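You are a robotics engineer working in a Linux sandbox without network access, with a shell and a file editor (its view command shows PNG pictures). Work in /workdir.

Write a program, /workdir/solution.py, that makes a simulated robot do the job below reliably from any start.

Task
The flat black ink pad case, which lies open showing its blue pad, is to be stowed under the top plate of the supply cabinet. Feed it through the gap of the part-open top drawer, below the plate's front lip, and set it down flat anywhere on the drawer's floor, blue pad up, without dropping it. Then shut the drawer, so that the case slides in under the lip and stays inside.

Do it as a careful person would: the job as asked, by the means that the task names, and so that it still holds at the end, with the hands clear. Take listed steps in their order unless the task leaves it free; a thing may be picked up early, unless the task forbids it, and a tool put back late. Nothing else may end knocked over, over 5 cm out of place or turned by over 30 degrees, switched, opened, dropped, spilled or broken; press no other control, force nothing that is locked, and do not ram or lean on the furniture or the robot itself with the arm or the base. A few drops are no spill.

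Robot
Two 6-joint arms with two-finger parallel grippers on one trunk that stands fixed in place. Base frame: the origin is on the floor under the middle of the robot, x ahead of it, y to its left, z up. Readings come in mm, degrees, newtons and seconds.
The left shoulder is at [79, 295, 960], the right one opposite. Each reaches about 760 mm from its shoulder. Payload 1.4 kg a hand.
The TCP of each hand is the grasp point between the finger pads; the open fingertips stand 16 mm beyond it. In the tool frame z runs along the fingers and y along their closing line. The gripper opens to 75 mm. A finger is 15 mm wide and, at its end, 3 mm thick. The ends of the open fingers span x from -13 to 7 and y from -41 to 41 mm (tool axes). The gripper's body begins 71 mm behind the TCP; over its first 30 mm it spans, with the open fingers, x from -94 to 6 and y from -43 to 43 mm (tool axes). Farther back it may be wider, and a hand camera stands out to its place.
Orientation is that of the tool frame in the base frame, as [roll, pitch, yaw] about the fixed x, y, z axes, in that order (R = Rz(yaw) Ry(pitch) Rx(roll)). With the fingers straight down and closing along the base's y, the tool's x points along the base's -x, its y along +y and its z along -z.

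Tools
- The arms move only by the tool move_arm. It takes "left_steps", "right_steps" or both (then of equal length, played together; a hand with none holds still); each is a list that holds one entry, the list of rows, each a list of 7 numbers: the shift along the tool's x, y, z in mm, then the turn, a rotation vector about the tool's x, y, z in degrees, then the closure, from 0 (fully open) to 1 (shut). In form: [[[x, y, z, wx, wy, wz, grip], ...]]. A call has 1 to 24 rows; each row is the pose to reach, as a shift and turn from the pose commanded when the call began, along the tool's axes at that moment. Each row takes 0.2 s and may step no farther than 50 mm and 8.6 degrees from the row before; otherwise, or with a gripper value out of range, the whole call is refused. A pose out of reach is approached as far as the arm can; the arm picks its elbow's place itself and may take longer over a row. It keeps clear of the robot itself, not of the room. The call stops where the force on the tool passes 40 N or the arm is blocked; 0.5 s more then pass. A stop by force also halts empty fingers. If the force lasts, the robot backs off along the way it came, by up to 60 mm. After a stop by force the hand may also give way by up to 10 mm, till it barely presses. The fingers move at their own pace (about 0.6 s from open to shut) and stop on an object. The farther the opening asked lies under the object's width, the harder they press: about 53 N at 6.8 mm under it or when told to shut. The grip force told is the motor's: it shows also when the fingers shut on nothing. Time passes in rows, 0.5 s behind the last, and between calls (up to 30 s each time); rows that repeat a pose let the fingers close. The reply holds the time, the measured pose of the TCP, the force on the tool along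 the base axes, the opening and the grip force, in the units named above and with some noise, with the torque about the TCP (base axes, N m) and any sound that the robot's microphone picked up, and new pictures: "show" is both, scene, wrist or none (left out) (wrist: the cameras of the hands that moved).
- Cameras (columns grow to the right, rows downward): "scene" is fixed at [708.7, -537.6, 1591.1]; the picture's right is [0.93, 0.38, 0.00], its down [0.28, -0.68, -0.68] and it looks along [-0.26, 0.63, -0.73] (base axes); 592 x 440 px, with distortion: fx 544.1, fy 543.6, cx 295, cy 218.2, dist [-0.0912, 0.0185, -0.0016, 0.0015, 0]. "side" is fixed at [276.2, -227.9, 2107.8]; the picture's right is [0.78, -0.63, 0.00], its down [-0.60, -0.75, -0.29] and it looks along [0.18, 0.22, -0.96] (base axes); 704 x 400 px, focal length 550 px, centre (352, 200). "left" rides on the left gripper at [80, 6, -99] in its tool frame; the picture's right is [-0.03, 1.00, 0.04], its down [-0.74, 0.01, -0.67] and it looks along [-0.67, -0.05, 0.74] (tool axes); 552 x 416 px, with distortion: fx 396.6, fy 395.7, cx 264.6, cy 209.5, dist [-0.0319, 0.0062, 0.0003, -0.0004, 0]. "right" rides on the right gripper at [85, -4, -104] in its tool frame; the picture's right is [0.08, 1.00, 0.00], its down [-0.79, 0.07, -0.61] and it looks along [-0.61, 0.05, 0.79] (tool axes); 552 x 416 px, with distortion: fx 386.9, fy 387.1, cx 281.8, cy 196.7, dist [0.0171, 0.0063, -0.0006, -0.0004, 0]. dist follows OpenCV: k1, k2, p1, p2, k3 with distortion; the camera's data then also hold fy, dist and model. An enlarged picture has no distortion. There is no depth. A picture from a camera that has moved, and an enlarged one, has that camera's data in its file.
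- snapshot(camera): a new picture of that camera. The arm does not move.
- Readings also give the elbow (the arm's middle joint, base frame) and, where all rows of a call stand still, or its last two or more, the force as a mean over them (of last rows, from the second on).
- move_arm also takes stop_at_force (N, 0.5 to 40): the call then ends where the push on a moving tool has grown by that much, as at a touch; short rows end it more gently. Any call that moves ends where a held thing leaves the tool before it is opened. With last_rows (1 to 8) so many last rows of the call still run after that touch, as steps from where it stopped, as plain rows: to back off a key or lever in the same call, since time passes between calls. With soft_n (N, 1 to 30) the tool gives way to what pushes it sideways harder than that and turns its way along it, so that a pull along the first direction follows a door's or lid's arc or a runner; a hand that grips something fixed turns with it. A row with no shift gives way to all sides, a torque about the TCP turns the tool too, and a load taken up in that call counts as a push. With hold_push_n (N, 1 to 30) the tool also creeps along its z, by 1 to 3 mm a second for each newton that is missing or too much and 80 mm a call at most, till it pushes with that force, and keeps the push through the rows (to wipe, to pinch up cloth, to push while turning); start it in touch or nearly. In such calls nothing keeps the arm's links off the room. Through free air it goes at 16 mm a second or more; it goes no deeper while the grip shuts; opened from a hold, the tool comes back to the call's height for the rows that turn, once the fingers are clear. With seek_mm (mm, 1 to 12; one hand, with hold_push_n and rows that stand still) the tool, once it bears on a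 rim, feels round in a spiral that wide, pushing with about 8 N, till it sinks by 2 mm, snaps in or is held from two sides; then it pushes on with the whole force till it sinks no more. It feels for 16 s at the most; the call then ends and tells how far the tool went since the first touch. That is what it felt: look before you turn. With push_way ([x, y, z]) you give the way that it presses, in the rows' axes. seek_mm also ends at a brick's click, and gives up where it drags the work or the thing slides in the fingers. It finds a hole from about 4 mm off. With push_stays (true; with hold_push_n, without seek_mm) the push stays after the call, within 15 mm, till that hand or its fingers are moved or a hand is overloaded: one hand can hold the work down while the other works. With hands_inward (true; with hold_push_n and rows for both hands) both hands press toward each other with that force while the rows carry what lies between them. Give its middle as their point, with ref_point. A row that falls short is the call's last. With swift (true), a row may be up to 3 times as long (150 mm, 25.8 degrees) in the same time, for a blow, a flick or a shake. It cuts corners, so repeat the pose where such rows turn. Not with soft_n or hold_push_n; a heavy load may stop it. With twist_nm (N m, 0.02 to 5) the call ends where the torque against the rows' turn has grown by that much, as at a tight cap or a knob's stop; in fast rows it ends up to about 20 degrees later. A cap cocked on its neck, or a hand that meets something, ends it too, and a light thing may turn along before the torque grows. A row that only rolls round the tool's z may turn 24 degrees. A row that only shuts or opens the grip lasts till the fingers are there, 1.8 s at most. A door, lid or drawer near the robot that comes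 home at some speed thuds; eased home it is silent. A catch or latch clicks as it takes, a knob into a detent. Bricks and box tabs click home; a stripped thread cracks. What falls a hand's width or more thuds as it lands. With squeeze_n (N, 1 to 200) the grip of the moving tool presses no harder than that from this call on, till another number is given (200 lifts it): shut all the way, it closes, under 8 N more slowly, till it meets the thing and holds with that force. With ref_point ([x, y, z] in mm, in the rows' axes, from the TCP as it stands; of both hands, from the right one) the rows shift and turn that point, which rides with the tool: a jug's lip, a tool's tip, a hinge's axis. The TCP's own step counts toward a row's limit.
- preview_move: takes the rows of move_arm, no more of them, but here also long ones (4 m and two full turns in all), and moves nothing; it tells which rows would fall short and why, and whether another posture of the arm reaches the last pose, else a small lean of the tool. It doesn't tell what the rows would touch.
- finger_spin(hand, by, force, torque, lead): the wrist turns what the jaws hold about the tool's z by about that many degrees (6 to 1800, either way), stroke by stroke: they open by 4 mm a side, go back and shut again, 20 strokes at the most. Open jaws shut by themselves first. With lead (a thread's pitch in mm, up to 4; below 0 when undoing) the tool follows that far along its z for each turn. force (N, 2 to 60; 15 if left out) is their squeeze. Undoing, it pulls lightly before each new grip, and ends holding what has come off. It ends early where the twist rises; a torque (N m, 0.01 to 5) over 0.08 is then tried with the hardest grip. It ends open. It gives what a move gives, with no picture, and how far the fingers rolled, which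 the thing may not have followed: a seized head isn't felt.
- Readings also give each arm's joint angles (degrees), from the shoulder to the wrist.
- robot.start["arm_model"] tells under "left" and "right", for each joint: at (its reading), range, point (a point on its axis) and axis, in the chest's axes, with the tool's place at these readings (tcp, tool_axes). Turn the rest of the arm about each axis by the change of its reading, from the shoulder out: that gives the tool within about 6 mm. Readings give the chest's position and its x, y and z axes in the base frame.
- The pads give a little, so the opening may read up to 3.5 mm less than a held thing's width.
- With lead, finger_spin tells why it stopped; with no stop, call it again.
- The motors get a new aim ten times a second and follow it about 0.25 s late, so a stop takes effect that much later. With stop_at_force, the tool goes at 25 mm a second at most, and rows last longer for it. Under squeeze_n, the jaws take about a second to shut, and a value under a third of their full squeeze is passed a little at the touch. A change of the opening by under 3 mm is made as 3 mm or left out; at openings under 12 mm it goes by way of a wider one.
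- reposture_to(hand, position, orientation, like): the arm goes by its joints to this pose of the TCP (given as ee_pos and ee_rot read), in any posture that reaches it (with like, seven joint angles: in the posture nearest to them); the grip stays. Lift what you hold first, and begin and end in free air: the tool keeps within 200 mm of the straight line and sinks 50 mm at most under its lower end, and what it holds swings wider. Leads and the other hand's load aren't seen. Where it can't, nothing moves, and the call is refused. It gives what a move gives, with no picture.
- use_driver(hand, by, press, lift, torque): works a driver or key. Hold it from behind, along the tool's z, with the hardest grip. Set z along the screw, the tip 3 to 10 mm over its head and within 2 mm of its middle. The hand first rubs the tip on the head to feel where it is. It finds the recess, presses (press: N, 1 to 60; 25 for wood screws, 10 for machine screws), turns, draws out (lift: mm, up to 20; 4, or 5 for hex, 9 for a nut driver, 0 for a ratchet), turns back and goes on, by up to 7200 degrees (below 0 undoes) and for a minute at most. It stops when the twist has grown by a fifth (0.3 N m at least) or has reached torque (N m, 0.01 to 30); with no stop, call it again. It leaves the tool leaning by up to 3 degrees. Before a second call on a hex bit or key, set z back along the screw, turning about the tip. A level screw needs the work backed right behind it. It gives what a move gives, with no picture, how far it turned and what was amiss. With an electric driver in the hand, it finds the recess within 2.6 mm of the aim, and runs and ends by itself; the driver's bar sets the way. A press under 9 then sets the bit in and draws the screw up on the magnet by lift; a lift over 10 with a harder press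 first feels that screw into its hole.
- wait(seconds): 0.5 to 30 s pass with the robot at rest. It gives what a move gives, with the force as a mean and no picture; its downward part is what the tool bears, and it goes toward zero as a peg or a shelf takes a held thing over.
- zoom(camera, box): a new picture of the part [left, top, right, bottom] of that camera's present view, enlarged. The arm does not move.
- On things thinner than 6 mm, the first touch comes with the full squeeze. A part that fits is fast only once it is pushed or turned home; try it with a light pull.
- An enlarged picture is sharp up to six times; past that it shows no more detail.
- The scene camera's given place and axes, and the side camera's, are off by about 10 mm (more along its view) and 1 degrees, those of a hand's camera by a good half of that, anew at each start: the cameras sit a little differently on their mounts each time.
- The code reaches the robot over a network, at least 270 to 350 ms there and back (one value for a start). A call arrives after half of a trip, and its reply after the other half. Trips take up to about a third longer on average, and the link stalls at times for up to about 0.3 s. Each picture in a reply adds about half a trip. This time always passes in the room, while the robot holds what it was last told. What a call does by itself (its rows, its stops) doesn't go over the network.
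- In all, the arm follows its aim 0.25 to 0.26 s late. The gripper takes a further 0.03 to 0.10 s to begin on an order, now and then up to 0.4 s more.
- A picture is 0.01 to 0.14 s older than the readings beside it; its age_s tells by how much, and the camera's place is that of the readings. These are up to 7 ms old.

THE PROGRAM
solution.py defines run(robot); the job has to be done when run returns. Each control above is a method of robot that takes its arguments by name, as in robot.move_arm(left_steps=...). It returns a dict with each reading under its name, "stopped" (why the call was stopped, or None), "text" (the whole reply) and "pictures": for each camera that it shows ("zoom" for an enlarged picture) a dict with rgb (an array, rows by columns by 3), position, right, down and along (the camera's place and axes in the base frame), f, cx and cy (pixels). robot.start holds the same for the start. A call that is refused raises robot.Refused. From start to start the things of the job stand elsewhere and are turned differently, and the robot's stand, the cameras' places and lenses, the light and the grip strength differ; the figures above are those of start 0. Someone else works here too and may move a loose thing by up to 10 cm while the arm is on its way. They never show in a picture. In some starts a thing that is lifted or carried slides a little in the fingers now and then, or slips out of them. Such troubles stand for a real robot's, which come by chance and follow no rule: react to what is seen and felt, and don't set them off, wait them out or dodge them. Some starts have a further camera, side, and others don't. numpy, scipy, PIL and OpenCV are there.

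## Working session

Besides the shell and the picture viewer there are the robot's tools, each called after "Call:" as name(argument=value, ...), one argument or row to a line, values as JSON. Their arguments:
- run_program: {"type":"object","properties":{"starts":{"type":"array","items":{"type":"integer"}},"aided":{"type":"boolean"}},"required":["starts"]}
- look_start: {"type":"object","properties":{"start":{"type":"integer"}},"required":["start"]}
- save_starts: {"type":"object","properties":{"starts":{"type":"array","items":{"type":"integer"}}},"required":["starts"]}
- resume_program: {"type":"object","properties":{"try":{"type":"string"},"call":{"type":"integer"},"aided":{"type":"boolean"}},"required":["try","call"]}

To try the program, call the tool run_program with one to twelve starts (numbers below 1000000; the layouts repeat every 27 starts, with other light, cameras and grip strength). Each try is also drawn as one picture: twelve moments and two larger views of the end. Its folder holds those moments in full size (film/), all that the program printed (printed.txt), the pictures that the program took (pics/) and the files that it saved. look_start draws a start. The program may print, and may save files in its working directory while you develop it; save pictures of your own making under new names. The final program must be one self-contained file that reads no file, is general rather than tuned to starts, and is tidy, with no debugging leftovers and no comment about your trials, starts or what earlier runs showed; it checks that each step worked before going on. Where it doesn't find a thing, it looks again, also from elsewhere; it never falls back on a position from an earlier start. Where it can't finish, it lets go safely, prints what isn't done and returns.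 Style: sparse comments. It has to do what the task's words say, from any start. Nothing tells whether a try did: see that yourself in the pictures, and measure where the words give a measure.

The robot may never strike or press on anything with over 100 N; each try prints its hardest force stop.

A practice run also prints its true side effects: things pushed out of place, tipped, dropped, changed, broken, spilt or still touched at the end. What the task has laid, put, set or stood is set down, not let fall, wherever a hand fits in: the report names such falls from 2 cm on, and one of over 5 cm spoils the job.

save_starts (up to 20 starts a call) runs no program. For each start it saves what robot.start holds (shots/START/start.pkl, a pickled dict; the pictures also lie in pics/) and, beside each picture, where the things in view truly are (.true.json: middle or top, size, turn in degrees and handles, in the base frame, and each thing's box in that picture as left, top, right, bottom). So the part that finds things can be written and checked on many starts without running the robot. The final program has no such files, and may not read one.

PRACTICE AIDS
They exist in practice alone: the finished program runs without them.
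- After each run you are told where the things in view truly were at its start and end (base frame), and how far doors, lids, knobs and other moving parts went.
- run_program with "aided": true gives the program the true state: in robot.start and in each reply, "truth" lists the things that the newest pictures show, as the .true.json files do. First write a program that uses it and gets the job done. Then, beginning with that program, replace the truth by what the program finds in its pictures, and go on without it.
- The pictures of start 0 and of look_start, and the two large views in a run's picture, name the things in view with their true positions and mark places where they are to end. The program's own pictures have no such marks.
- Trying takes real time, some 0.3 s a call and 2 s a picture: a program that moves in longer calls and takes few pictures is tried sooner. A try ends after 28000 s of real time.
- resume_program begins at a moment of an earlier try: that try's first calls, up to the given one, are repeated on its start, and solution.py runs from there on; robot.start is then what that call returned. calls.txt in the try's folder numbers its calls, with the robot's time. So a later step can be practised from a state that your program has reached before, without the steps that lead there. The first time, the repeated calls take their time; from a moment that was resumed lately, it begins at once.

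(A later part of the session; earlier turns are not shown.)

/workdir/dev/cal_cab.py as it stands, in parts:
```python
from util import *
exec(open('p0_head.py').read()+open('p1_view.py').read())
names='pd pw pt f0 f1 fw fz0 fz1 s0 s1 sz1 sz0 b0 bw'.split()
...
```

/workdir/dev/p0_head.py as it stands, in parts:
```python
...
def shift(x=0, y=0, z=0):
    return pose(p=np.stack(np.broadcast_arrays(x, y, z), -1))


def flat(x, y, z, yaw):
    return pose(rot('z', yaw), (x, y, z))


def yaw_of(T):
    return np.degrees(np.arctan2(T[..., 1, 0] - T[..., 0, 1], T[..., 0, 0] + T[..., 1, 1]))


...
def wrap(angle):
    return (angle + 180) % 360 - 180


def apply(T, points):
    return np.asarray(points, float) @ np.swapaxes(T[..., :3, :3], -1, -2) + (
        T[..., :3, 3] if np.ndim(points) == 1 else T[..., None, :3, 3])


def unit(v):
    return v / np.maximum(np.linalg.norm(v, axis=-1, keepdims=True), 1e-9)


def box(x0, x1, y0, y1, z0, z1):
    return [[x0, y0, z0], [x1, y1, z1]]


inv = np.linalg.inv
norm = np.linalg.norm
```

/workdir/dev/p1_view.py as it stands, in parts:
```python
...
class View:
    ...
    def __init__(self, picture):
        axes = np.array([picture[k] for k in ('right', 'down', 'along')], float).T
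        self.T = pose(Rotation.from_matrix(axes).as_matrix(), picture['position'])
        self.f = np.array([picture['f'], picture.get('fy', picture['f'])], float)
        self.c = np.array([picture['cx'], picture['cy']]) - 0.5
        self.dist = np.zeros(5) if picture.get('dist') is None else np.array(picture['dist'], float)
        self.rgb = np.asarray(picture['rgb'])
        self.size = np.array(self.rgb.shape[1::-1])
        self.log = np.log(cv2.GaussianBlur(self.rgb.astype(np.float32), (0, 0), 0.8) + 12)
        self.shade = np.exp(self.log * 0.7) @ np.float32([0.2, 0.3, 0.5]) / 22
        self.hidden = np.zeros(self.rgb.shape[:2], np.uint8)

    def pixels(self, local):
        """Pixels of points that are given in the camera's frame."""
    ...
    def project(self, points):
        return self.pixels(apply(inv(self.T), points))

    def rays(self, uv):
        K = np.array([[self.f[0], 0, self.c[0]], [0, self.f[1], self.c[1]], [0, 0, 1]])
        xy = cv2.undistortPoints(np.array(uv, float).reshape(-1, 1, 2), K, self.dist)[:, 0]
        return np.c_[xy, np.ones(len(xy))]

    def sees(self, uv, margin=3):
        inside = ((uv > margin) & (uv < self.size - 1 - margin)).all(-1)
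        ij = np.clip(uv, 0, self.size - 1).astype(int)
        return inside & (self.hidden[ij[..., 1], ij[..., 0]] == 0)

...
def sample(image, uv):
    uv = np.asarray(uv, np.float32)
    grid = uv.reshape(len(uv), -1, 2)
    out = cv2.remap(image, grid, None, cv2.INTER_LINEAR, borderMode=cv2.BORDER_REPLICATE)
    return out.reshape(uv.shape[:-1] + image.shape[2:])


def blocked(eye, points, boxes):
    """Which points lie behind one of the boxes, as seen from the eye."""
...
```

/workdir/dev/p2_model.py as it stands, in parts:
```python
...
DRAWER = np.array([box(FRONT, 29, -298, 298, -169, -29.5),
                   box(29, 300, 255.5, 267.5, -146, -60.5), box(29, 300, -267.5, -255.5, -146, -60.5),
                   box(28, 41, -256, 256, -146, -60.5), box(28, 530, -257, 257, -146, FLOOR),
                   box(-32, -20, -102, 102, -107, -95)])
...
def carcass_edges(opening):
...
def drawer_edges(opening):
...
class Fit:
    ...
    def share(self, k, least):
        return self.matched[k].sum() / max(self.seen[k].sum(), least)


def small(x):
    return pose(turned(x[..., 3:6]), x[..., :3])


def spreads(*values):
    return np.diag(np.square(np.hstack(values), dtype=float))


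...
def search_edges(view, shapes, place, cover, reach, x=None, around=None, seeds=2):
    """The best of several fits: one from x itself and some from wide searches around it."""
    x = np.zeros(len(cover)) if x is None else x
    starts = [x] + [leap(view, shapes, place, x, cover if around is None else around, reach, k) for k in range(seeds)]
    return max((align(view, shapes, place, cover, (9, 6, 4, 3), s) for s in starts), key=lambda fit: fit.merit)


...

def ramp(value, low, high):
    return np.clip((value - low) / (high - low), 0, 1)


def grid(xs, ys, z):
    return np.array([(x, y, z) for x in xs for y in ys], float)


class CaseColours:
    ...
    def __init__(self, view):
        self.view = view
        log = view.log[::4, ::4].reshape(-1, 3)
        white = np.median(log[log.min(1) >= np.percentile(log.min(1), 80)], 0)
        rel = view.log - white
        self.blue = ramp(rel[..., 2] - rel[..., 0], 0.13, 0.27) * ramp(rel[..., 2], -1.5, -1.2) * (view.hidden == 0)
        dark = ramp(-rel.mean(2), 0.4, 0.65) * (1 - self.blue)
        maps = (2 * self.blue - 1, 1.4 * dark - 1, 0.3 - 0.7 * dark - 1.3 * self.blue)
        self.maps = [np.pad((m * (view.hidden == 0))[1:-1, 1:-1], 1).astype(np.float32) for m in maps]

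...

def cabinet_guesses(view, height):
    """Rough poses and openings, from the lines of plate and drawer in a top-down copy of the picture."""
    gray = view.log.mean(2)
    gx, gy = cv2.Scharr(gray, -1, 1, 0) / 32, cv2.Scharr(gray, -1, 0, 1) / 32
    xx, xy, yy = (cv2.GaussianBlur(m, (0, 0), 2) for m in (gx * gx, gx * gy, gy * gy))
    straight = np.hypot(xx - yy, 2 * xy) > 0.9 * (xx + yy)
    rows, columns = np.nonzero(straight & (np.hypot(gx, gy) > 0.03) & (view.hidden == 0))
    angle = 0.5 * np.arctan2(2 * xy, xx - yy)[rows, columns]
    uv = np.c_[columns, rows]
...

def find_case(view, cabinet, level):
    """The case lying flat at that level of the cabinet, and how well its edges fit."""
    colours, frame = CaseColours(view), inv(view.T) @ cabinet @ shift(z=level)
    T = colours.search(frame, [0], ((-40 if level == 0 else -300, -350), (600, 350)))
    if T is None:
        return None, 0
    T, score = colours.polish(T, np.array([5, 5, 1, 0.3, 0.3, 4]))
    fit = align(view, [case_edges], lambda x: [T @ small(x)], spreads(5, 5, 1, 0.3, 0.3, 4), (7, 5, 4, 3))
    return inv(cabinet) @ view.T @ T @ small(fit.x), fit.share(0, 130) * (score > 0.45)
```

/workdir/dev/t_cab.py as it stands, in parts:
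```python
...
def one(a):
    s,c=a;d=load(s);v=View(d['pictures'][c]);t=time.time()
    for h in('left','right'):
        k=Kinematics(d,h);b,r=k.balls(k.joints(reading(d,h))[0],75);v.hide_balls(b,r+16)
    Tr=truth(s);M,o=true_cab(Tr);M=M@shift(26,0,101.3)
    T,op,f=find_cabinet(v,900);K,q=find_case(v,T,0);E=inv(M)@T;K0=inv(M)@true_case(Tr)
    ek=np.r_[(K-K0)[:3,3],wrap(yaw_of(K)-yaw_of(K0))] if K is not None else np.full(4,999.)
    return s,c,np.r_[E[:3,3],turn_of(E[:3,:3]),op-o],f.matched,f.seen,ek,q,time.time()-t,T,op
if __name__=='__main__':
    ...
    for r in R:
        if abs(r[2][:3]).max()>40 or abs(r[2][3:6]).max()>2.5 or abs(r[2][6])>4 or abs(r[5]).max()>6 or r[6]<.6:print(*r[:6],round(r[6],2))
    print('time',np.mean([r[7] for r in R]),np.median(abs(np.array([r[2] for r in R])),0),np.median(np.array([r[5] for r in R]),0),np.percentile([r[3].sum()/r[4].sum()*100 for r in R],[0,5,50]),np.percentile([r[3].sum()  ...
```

View /workdir/pics/a.png

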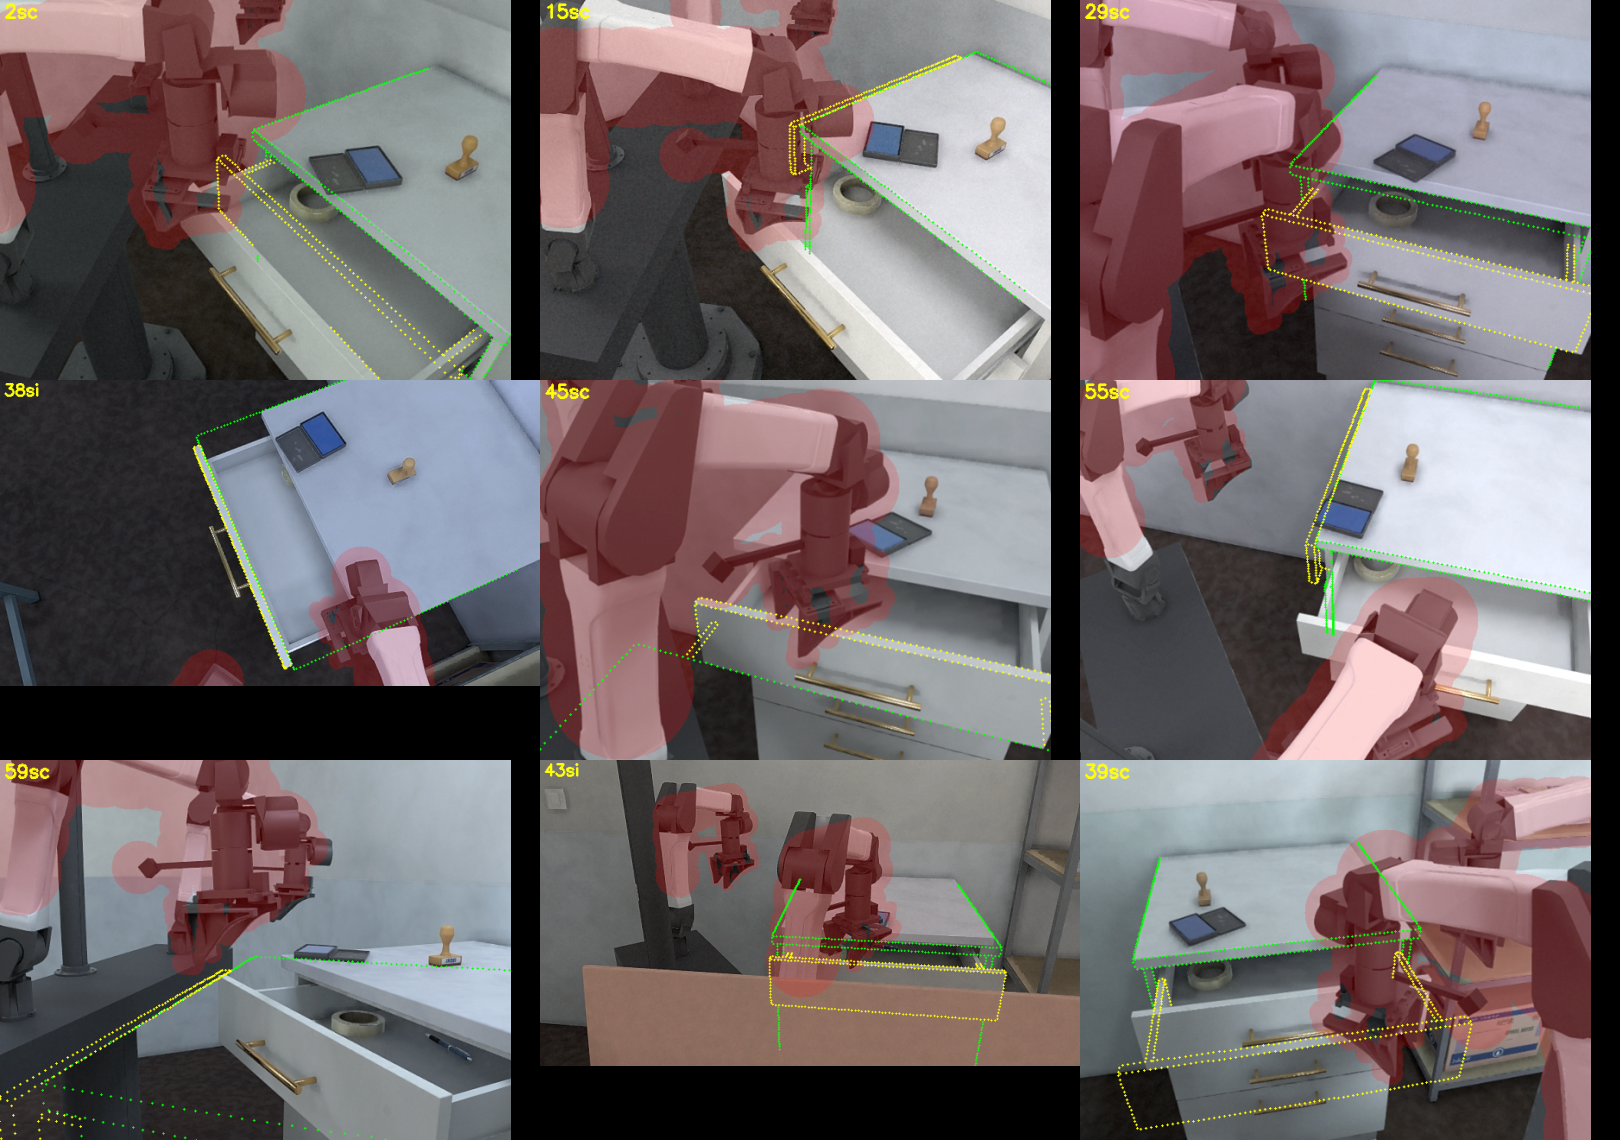

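```bash
cd /workdir/dev; python3 - <<'E'
s=open('p2_model.py').read()
a=s.index('def cabinet_guesses(');b=s.index('def find_case(')
s=s[:a]+'''def level_line_angles(view):
    """The commonest directions, modulo 90, that the picture's straight edges have if they are level."""
    gx, gy = cv2.Scharr(view.shade, -1, 1, 0) / 32, cv2.Scharr(view.shade, -1, 0, 1) / 32
    xx, xy, yy = (cv2.GaussianBlur(m, (0, 0), 3) for m in (gx * gx, gx * gy, gy * gy))
    straight = np.hypot(xx - yy, 2 * xy) > 0.85 * (xx + yy)
    pale = ndimage.maximum_filter(view.pale, 5) > 0.8
    rows, columns = np.nonzero(straight & pale & (np.hypot(gx, gy) > 0.025) & (view.hidden == 0))
    angle = 0.5 * np.arctan2(2 * xy, xx - yy)[rows, columns]
    uv = np.c_[columns, rows]
    across = np.cross(view.rays(uv), view.rays(uv + np.c_[-np.sin(angle), np.cos(angle)])) @ view.T[:3, :3].T
    votes = np.bincount(np.round(np.degrees(np.arctan2(across[:, 1], across[:, 0]))).astype(int) % 90,
                        np.abs(unit(across)[:, 2]) * norm(unit(across)[:, :2], axis=1), 90)
    votes = ndimage.gaussian_filter1d(votes, 1.5, mode='wrap')
    return np.argsort(-votes * (votes == ndimage.maximum_filter1d(votes, 9, mode='wrap')))[:2]


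def cabinet_guesses(view, height):
    """Rough poses and openings, from the lines of plate and drawer in top-down copies of the picture."""
    cell, guesses = 6, []
    ticks = np.arange(-1500, 1500, cell)
    plane = np.stack(np.broadcast_arrays(ticks[:, None], ticks, 0), -1)
    openings = np.arange(90, 290, cell)
    gray = view.log.mean(2)

    def at(image, x, y):
        return np.roll(image, (-round(x / cell), -round(y / cell)), (0, 1))

    def mean(image, x, y):
        return cv2.blur(image.astype(np.float32), (max(1, y // cell), max(1, x // cell)))

    for yaw in (level_line_angles(view)[:, None] + np.arange(0, 360, 90)).ravel():
        if abs(wrap(yaw)) > 125:
            continue
        uv = {z: view.project(apply(flat(0, 0, height + z, yaw), plane)) for z in (0, -27, -60, -101, -169)}

        def top_down(image, z):
            return sample(image, uv[z]) * view.sees(uv[z])

        def lines(z, axis, length):
            slope = ramp(np.abs(np.gradient(sample(gray, uv[z]), axis=axis)), 0.015, 0.08) * view.sees(uv[z])
            return mean(ndimage.maximum_filter1d(slope, 3, axis), length * axis, length * (1 - axis))

        sides, rim, walls = lines(0, 1, 400), lines(-27, 0, 590), lines(-60, 1, 110)
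        score = lines(0, 0, 610) + 0.6 * rim + at(sides, 200, 307) + at(sides, 200, -307)
        score -= 2 * at(mean(top_down(1 - view.pale, 0), 400, 600), 200, 0)
        drawer = 0.5 * (at(rim, 11, 0) + at(rim, 29, 0) + at(walls, 85, 262) + at(walls, 85, -262)
                        + at(lines(-169, 0, 590), 11, 0))
        drawer += 1.5 * at(mean(ndimage.maximum_filter1d(top_down(view.warm, -101), 5, 0), 0, 200), -26, 0)
        drawer = np.array([at(drawer, -o, 0) for o in openings])
        places = apply(flat(0, 0, 0, yaw), plane)
        score = (score + drawer.max(0)) * (places[..., 0] > 150) * (norm(places, axis=2) < 1200)
        score *= score == ndimage.maximum_filter(score, 7)
        for i, j in zip(*np.unravel_index(np.argsort(-score, axis=None)[:4], score.shape)):
            guesses.append((score[i, j], flat(*places[i, j, :2], height, yaw), openings[drawer[:, i, j].argmax()]))
    return [g[1:] for g in sorted(guesses, key=lambda g: -g[0])[:6]]


@dataclass
class Sighting:
    """The cabinet as one fixed camera has it."""
    T: np.ndarray
    opening: float
    fit: Fit
    merit: float

    @property
    def sure(self):
        return self.fit.share(0, 120) > 0.7 and self.fit.share(1, 100) > 0.7 and self.merit > 140


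def fit_cabinet(view, T, opening, slack=1.0, travel=15):
    def place(x):
        local = inv(view.T) @ T @ small(x)
        return [local, local @ shift(-opening - x[6])]

    def lacks(colour, T, points):
        uv = view.pixels(apply(T, points))
        return np.mean((1 - sample(colour, uv)) * view.sees(uv))

    cover = spreads([18 * slack] * 3, np.array([0.6, 0.6, 1.2]) * slack, travel)
    fit = search_edges(view, [carcass_edges(opening), drawer_edges(opening)], place, cover, 30)
    plate, drawer = place(fit.x)
    handle = grid([-26], np.linspace(-90, 90, 19), -101)
    handle = handle[~blocked(inv(drawer)[:3, 3], handle, DRAWER[:1])]
    merit = fit.merit - 300 * lacks(view.pale, plate, grid(range(10, 400, 30), range(-300, 301, 30), 0))
    if len(handle):
        merit -= 120 * lacks(ndimage.maximum_filter(view.warm, 5), drawer, handle)
    return Sighting(T @ small(fit.x), opening + fit.x[6], fit, merit)


def find_cabinet(view, height, others=()):
    best = max((fit_cabinet(view, *guess) for guess in [*others, *cabinet_guesses(view, height)]),
               key=lambda s: s.merit)
    for _ in range(2):
        T = flat(*best.T[:3, 3], yaw_of(best.T))
        best = max((fit_cabinet(view, T @ shift(plate), best.opening + plate - drawer)
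                    for plate, drawer in ((0, 0), (30, 0), (-30, 0), (0, 30), (0, -30))), key=lambda s: s.merit)
    return best


'''+s[b:]
a=s.index("        log = view.log[::4");b=s.index("        maps = (2")
s=s[:a]+'''        rel = view.tone
        self.blue = ramp(rel[..., 2] - rel[..., 0], 0.1, 0.22) * ramp(rel[..., 2], -1.5, -1.2) * (view.hidden == 0)
        dark = ramp(-rel.mean(2), 0.4, 0.65) * (1 - self.blue)
'''+s[b:]
s=s.replace('''def ramp(value, low, high):
    return np.clip((value - low) / (high - low), 0, 1)


''','')
open('p2_model.py','w').write(s)
s=open('p0_head.py').read().replace("def box(",'''def ramp(value, low, high):
    return np.clip((value - low) / (high - low), 0, 1)


def box(''')
open('p0_head.py','w').write(s)
s=open('p1_view.py').read()
s=s.replace('''        self.hidden = np.zeros''','''        log = self.log[::4, ::4].reshape(-1, 3)
        self.tone = self.log - np.median(log[log.min(1) >= np.percentile(log.min(1), 75)], 0)
        red, green, blue = np.moveaxis(self.tone, 2, 0)
        self.warm = ramp(red - blue, 0.2, 0.4) * ramp(red, -1.1, -0.8) * ramp(green - blue, 0.08, 0.18)
        self.pale = ramp(green, -1.0, -0.6) * (1 - ramp(np.abs(red - blue), 0.15, 0.3))
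        self.hidden = np.zeros''')
open('p1_view.py','w').write(s)
s=open('t_cab.py').read().replace("T,op,f=find_cabinet(v,900);","S=find_cabinet(v,900);T,op,f=S.T,S.opening,S.fit;").replace("time.time()-t,T,op","time.time()-t,T,op,S.sure,round(S.merit)").replace("abs(r[2][6])>4 or abs(r[5]).max()>6 or r[6]<.6:print(*r[:6],round(r[6],2))","abs(r[2][6])>9 or abs(r[5]).max()>12 or r[6]<.5 or not r[10]:print(*r[:6],round(r[6],2),*r[10:])")
open('t_cab.py','w').write(s)
E
timeout 578 python3 t_cab.py "range(100)"
```

```text
1 side [11.1 -3.9  0.6 -0.1 -0.3 -0.3  1.4] [126 249] [183 250] [ 0.4 -0.3  0.3 -0.2] 0.75 False 224
3 side [-7.2 -4.5 -5.8 -0.3 -0.1 -0.5  0.4] [195 243] [203 245] [999. 999. 999. 999.] 0 True 291
5 side [-6.4  8.6 -0.4  0.4 -0.   0.5  0.4] [138 189] [138 204] [999. 999. 999. 999.] 0 True 218
25 side [-10.6   6.3   1.1   0.1   0.   -0.6   1.7] [183 276] [262 293] [-2.5  0.9 -0.8 -0.2] 1.0 False 275
30 scene [ -6.   14.1 -23.4   0.5   0.7  -0.4   1.4] [326 160] [347 170] [999. 999. 999. 999.] 0 True 325
32 scene [ 3.2  4.7  3.9  0.1 -0.4  0.5 -0.8] [347 280] [383 298] [999. 999. 999. 999.] 0 True 412
32 side [31.2 22.2 -3.7  0.7  0.2  1.1  4.3] [363 282] [416 302] [999. 999. 999. 999.] 0 True 381
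43 side [-57.4  22.2  15.4   0.1  -0.1   0.4 -12.9] [124 109] [171 196] [-61.3 -34.7  -1.1  30. ] 0.0 False 54
45 scene [-0.7 -5.3  4.6 -0.3 -0.5 -0.   1. ] [ 83 202] [ 84 202] [ 3.2 -0.3  0.3 -0.5] 0.99 False 179
62 scene [  2.3 -20.9 -42.7  -0.7   0.8  -0.6   3.9] [267 327] [331 359] [-0.4  1.7  0.2 -0.1] 1.0 True 353
77 scene [ -7.3   1.2 -40.9   0.2   0.9  -0.5   1.3] [264 191] [271 199] [-0.1 -1.3 -0.7 -0.4] 1.0 True 283
time 4.37109313249588 [6.5 6.5 7.3 0.2 0.2 0.4 1.2] [-0.8  0.8  0.4  0.1] [63.5 85.8 95.5] [233.  334.7 520.5]
```

```bash
cd /workdir/dev && wc -l *.py && cat p0_head.py p1_view.py p3_kin.py
```

```text
   40 cal_cab.py
   23 cal_case.py
   35 cal_fing.py
   38 err1.py
   18 err2.py
   11 k0.py
   15 m1.py
   81 p0_head.py
  128 p1_view.py
  374 p2_model.py
   87 p3_kin.py
   18 t_cab.py
    5 t_kin.py
   24 util.py
    9 v_cab.py
   24 x_base.py
  930 total
"""Stow the open ink pad case in the part-open top drawer, then shut the drawer.

Lengths are in mm and angles in degrees; poses are 4 x 4 matrices.
Cabinet frame: origin on the middle of the top plate's upper front edge, x into the cabinet, z up.
Case frame: origin under the middle of the hinge, x along it, y toward the lid, z up.
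"""
import itertools
from dataclasses import dataclass

import cv2
import numpy as np
from scipy import ndimage
from scipy.spatial.transform import Rotation


class Trouble(Exception):
    """A step did not work."""


# ---------------------------------------------------------------- geometry

def rot(axes, angles):
    return Rotation.from_euler(axes, angles, degrees=True).as_matrix()


def turn_of(R):
    return Rotation.from_matrix(R).as_rotvec(degrees=True)


def turned(w):
    return Rotation.from_rotvec(w, degrees=True).as_matrix()


def pose(R=np.eye(3), p=(0, 0, 0)):
    R, p = np.asarray(R, float), np.asarray(p, float)
    T = np.zeros(np.broadcast_shapes(R.shape[:-2], p.shape[:-1]) + (4, 4))
    T[..., :3, :3], T[..., :3, 3], T[..., 3, 3] = R, p, 1
    return T


def shift(x=0, y=0, z=0):
    return pose(p=np.stack(np.broadcast_arrays(x, y, z), -1))


def flat(x, y, z, yaw):
    return pose(rot('z', yaw), (x, y, z))


def yaw_of(T):
    return np.degrees(np.arctan2(T[..., 1, 0] - T[..., 0, 1], T[..., 0, 0] + T[..., 1, 1]))


def tilt_of(T):
    return np.degrees(np.arccos(np.clip(T[..., 2, 2], -1, 1)))


def wrap(angle):
    return (angle + 180) % 360 - 180


def apply(T, points):
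    return np.asarray(points, float) @ np.swapaxes(T[..., :3, :3], -1, -2) + (
        T[..., :3, 3] if np.ndim(points) == 1 else T[..., None, :3, 3])


def unit(v):
    return v / np.maximum(np.linalg.norm(v, axis=-1, keepdims=True), 1e-9)


def ramp(value, low, high):
    return np.clip((value - low) / (high - low), 0, 1)


def box(x0, x1, y0, y1, z0, z1):
    return [[x0, y0, z0], [x1, y1, z1]]


inv = np.linalg.inv
norm = np.linalg.norm


# ---------------------------------------------------------------- pictures

class View:
    """A picture with its camera; `hidden` marks pixels that the robot may cover."""

    def __init__(self, picture):
        axes = np.array([picture[k] for k in ('right', 'down', 'along')], float).T
        self.T = pose(Rotation.from_matrix(axes).as_matrix(), picture['position'])
        self.f = np.array([picture['f'], picture.get('fy', picture['f'])], float)
        self.c = np.array([picture['cx'], picture['cy']]) - 0.5
        self.dist = np.zeros(5) if picture.get('dist') is None else np.array(picture['dist'], float)
        self.rgb = np.asarray(picture['rgb'])
        self.size = np.array(self.rgb.shape[1::-1])
        self.log = np.log(cv2.GaussianBlur(self.rgb.astype(np.float32), (0, 0), 0.8) + 12)
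        self.shade = np.exp(self.log * 0.7) @ np.float32([0.2, 0.3, 0.5]) / 22
        log = self.log[::4, ::4].reshape(-1, 3)
        self.tone = self.log - np.median(log[log.min(1) >= np.percentile(log.min(1), 75)], 0)
        red, green, blue = np.moveaxis(self.tone, 2, 0)
        self.warm = ramp(red - blue, 0.2, 0.4) * ramp(red, -1.1, -0.8) * ramp(green - blue, 0.08, 0.18)
        self.pale = ramp(green, -1.0, -0.6) * (1 - ramp(np.abs(red - blue), 0.15, 0.3))
        self.hidden = np.zeros(self.rgb.shape[:2], np.uint8)

    def pixels(self, local):
        """Pixels of points that are given in the camera's frame."""
        z = np.maximum(local[..., 2], 1.0)
        x, y = np.clip(local[..., 0] / z, -30, 30), np.clip(local[..., 1] / z, -30, 30)
        k1, k2, p1, p2, k3 = self.dist
        r = x * x + y * y
        near = r < 1.5
        g = 1 + near * r * (k1 + r * (k2 + r * k3))
        return self.c + self.f * np.stack([x * g + near * (2 * p1 * x * y + p2 * (r + 2 * x * x)),
                                           y * g + near * (2 * p2 * x * y + p1 * (r + 2 * y * y))], -1)

    def project(self, points):
        return self.pixels(apply(inv(self.T), points))

    def rays(self, uv):
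        K = np.array([[self.f[0], 0, self.c[0]], [0, self.f[1], self.c[1]], [0, 0, 1]])
        xy = cv2.undistortPoints(np.array(uv, float).reshape(-1, 1, 2), K, self.dist)[:, 0]
        return np.c_[xy, np.ones(len(xy))]

    def sees(self, uv, margin=3):
        inside = ((uv > margin) & (uv < self.size - 1 - margin)).all(-1)
        ij = np.clip(uv, 0, self.size - 1).astype(int)
        return inside & (self.hidden[ij[..., 1], ij[..., 0]] == 0)

    def hide(self, parts, rim):
        """Marks convex parts (corner points in the base frame), grown by `rim` mm."""
        for corners in parts:
            local = apply(inv(self.T), corners)
            local = local[local[:, 2] > 15]
            if len(local) > 2:
                hull = cv2.convexHull(self.pixels(local).astype(np.int32))
                cv2.fillConvexPoly(self.hidden, hull, 1)
                width = int(np.clip(2 * rim * self.f[0] / local[:, 2].mean(), 1, 200))
                cv2.polylines(self.hidden, [hull], True, 1, width)

    def hide_balls(self, centres, radii):
        local = apply(inv(self.T), centres)
        for (u, v), depth, radius in zip(self.pixels(local), local[:, 2], radii):
            if depth > radius:
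                cv2.circle(self.hidden, (int(u), int(v)), int(radius * self.f[0] / depth), 1, -1)


def sample(image, uv):
    uv = np.asarray(uv, np.float32)
    grid = uv.reshape(len(uv), -1, 2)
    out = cv2.remap(image, grid, None, cv2.INTER_LINEAR, borderMode=cv2.BORDER_REPLICATE)
    return out.reshape(uv.shape[:-1] + image.shape[2:])


def blocked(eye, points, boxes):
    """Which points lie behind one of the boxes, as seen from the eye."""
    way = (eye - points)[:, None]
    way = np.where(np.abs(way) < 1e-6, 1e-6, way)
    a = (boxes[:, 0] + 0.2 - points[:, None]) / way
    b = (boxes[:, 1] - 0.2 - points[:, None]) / way
    enter, leave = np.minimum(a, b).max(-1), np.maximum(a, b).min(-1)
    return ((enter < leave) & (leave > 0) & (enter < 1)).any(1)


def box_edges(boxes, eye, step, skip=0.0):
    """Points on the edges that the eye sees, their directions, their boxes and whether they are outline."""
    rows = []
    for k, b in enumerate(boxes):
        facing = np.array([eye < b[0], eye > b[1]])
        for a, i, j in itertools.product(range(3), (0, 1), (0, 1)):
            u, v = (a + 1) % 3, (a + 2) % 3
            length = b[1, a] - b[0, a] - 2 * skip
            if length >= step and (facing[i, u] or facing[j, v]):
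                n = int(length / step)
                row = np.zeros((n, 8))
                row[:, a] = b[0, a] + skip + (np.arange(n) + 0.5) * length / n
                row[:, u], row[:, v], row[:, 3 + a] = b[i, u], b[j, v], 1
                row[:, 6:] = k, facing[i, u] != facing[j, v]
                rows.append(row)
    rows = np.vstack(rows)
    rows = rows[~blocked(eye, rows[:, :3], boxes)]
    return rows[:, :3], rows[:, 3:6], rows[:, 6].astype(int), rows[:, 7] > 0


def edge_normals(view, T, points, ways):
    uv = view.pixels(apply(T, points))
    along = unit(view.pixels(apply(T, points + ways)) - uv)
    return uv, along[:, ::-1] * (1, -1)


def slopes(image, uv, normal, reach):
    """The picture's slope across each edge point, from -reach to reach pixels."""
    across = np.arange(-reach - 1, reach + 2)[None, :, None, None] * normal[:, None, None]
    along = np.arange(-3, 4, 1.5)[None, None, :, None] * (normal[:, ::-1] * (1, -1))[:, None, None]
    profile = sample(image, uv[:, None, None] + across + along).mean(2)
    return (profile[:, 2:] - profile[:, :-2]) / 2


def nearest_peak(strength, least):
    """Offset of the best peak in each row, preferring near ones, and its weight."""
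    reach = strength.shape[1] // 2
    left, mid, right = strength[:, :-2], strength[:, 1:-1], strength[:, 2:]
    offsets = np.arange(-reach + 1, reach)
    peak = (mid >= left) & (mid > right) & (mid > least)
    merit = peak * np.sqrt(np.clip(mid, 0, 8 * least)) * np.exp(-(offsets / reach) ** 2)
    rows, k = np.arange(len(mid)), merit.argmax(1)
    a, b, c = left[rows, k], mid[rows, k], right[rows, k]
    fine = np.clip(0.5 * (c - a) / np.maximum(2 * b - a - c, 1e-6), -0.5, 0.5)
    return offsets[k] + fine, peak[rows, k] * np.clip(b / (3 * least), 0, 1)


# ---------------------------------------------------------------- the arm's kinematics

UPPER, FORE, BEND, WRIST, SHOULDER = 264.0, 252.25, 13.77, 74.0, 20.0
TCP = np.array([44.0, 0.0, 166.3])        # from where the last two axes meet
TIP = np.array([2.8, 0.0, 16.0])          # the fingertips' corner on the camera's side


def spin(axis, angle):
    c, s = np.cos(np.radians(angle)), np.sin(np.radians(angle))
    R = np.zeros(np.shape(angle) + (3, 3))
    i, j = (axis + 1) % 3, (axis + 2) % 3
    R[..., axis, axis], R[..., i, i], R[..., j, j], R[..., j, i], R[..., i, j] = 1, c, c, s, -s
    return pose(R)


def reading(reply, hand):
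    return pose(rot('xyz', reply[hand + '_ee_rot']), reply[hand + '_ee_pos'])


def string(a, b, n, radius):
    return np.c_[np.linspace(a, b, n), np.full(n, radius)]


class Kinematics:
    """Joint angles here turn the same way on both arms, and the fifth is zero when straight."""

    def __init__(self, start, hand):
        model = start['arm_model'][hand]
        self.base = np.array(start['chest position']) + (*model['point'][0][:2], model['point'][1][2])
        low, high = np.array(model['range'], float)[[0, 1, 3, 4, 5, 6]].T
        if model['axis'][0][2] < 0:
            low[0], high[0] = -high[0], -low[0]
        self.low, self.high = low - (0, 0, 0, 0, 90, 0), high - (0, 0, 0, 0, 90, 0)
        self.camera = inv(reading(start, hand)) @ View(start['pictures'][hand]).T

    def frames(self, q):
        """The frames of the six joints and of the tool."""
        q = np.moveaxis(np.asarray(q, float), -1, 0)
        steps = (pose(p=self.base) @ spin(2, q[0]), shift(SHOULDER) @ spin(1, q[1]),
                 shift(z=UPPER) @ spin(1, q[2] - BEND), shift(z=FORE) @ spin(1, q[3] + BEND),
                 shift(z=WRIST) @ spin(0, q[4]), spin(2, q[5]), pose(p=TCP))
        return list(itertools.accumulate(steps, np.matmul))

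    def tool(self, q):
        return self.frames(q)[-1]

    def joints(self, T):
        """Joint angles for tool poses, and the least room they leave to a limit (negative: out of reach)."""
        R = T[..., :3, :3]
        w = T[..., :3, 3] - R @ TCP - self.base
        q0 = np.degrees(np.arctan2(w[..., 1], w[..., 0]))
        R = spin(2, -q0)[..., :3, :3] @ R
        pitch = np.degrees(np.arctan2(R[..., 0, 2], R[..., 2, 2])) % 360
        q4 = np.degrees(np.arcsin(np.clip(-R[..., 1, 2], -1, 1)))
        q5 = np.degrees(np.arctan2(R[..., 1, 0], R[..., 1, 1]))
        out = np.hypot(w[..., 0], w[..., 1]) - SHOULDER - WRIST * np.sin(np.radians(pitch))
        up = w[..., 2] - WRIST * np.cos(np.radians(pitch))
        span = np.hypot(out, up)
        elbow = np.arccos(np.clip((span ** 2 - UPPER ** 2 - FORE ** 2) / (2 * UPPER * FORE), -1, 1))
        q1 = np.degrees(np.arctan2(out, up) - np.arctan2(FORE * np.sin(elbow), UPPER + FORE * np.cos(elbow)))
        q2 = np.degrees(elbow) + BEND
        q = np.stack([q0, q1, q2, pitch - q1 - q2, q4, q5], -1)
        room = np.minimum(q - self.low, self.high - q).min(-1)
        return q, np.minimum(room, (UPPER + FORE - span) * 0.7)

    def hand_balls(self, width):
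        """Balls (x, y, z, radius) in the tool frame that stand for the hand; the first four are the fingertips."""
        side = [(3, 2, 16), (-9, 2, 16), (3.5, 7.5, -11), (-32, 7.5, -11), (4, 16, -31), (-54, 16, -31),
                (4, 23.5, -49), (-45, 23.5, -49), (-72, 20, -40), (-90, 23.5, -49)]
        fingers = [(x, (y + width / 2) * m, z, 0.5) for x, y, z in side for m in (1, -1)]
        wide = max(43, width / 2 + 24)
        body = [(x, y * m, z, 0.5) for x in (6, -44, -94) for y, z in ((wide, -64), (43, -82), (43, -101))
                for m in (1, -1)]
        lens = apply(self.camera, (0, 0, -12))
        return np.vstack([fingers, body, string((-44, 0, -112), (-44, 0, -190), 4, 34), [(-80, 0, -110, 16)],
                          string((5, 0, -112), lens, 6, 9)[:-1], [(*lens, 23)]])

    def balls(self, q, width):
        """Centres and radii of the balls for hand and arm."""
        F = self.frames(q)
        groups = ((F[6], self.hand_balls(width)),
                  (F[3], np.array([(-45, 0, 74, 36), (-72, 0, 74, 36), (-20, 0, 35, 38), (0, 0, 0, 42)])),
                  (F[2], string((0, 0, 0), (0, 0, 210), 6, 42)), (F[1], string((0, 0, 110), (0, 0, 215), 3, 44)))
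        return (np.concatenate([apply(T, g[:, :3]) for T, g in groups], -2),
                np.concatenate([g[:, 3] for _, g in groups]))
```

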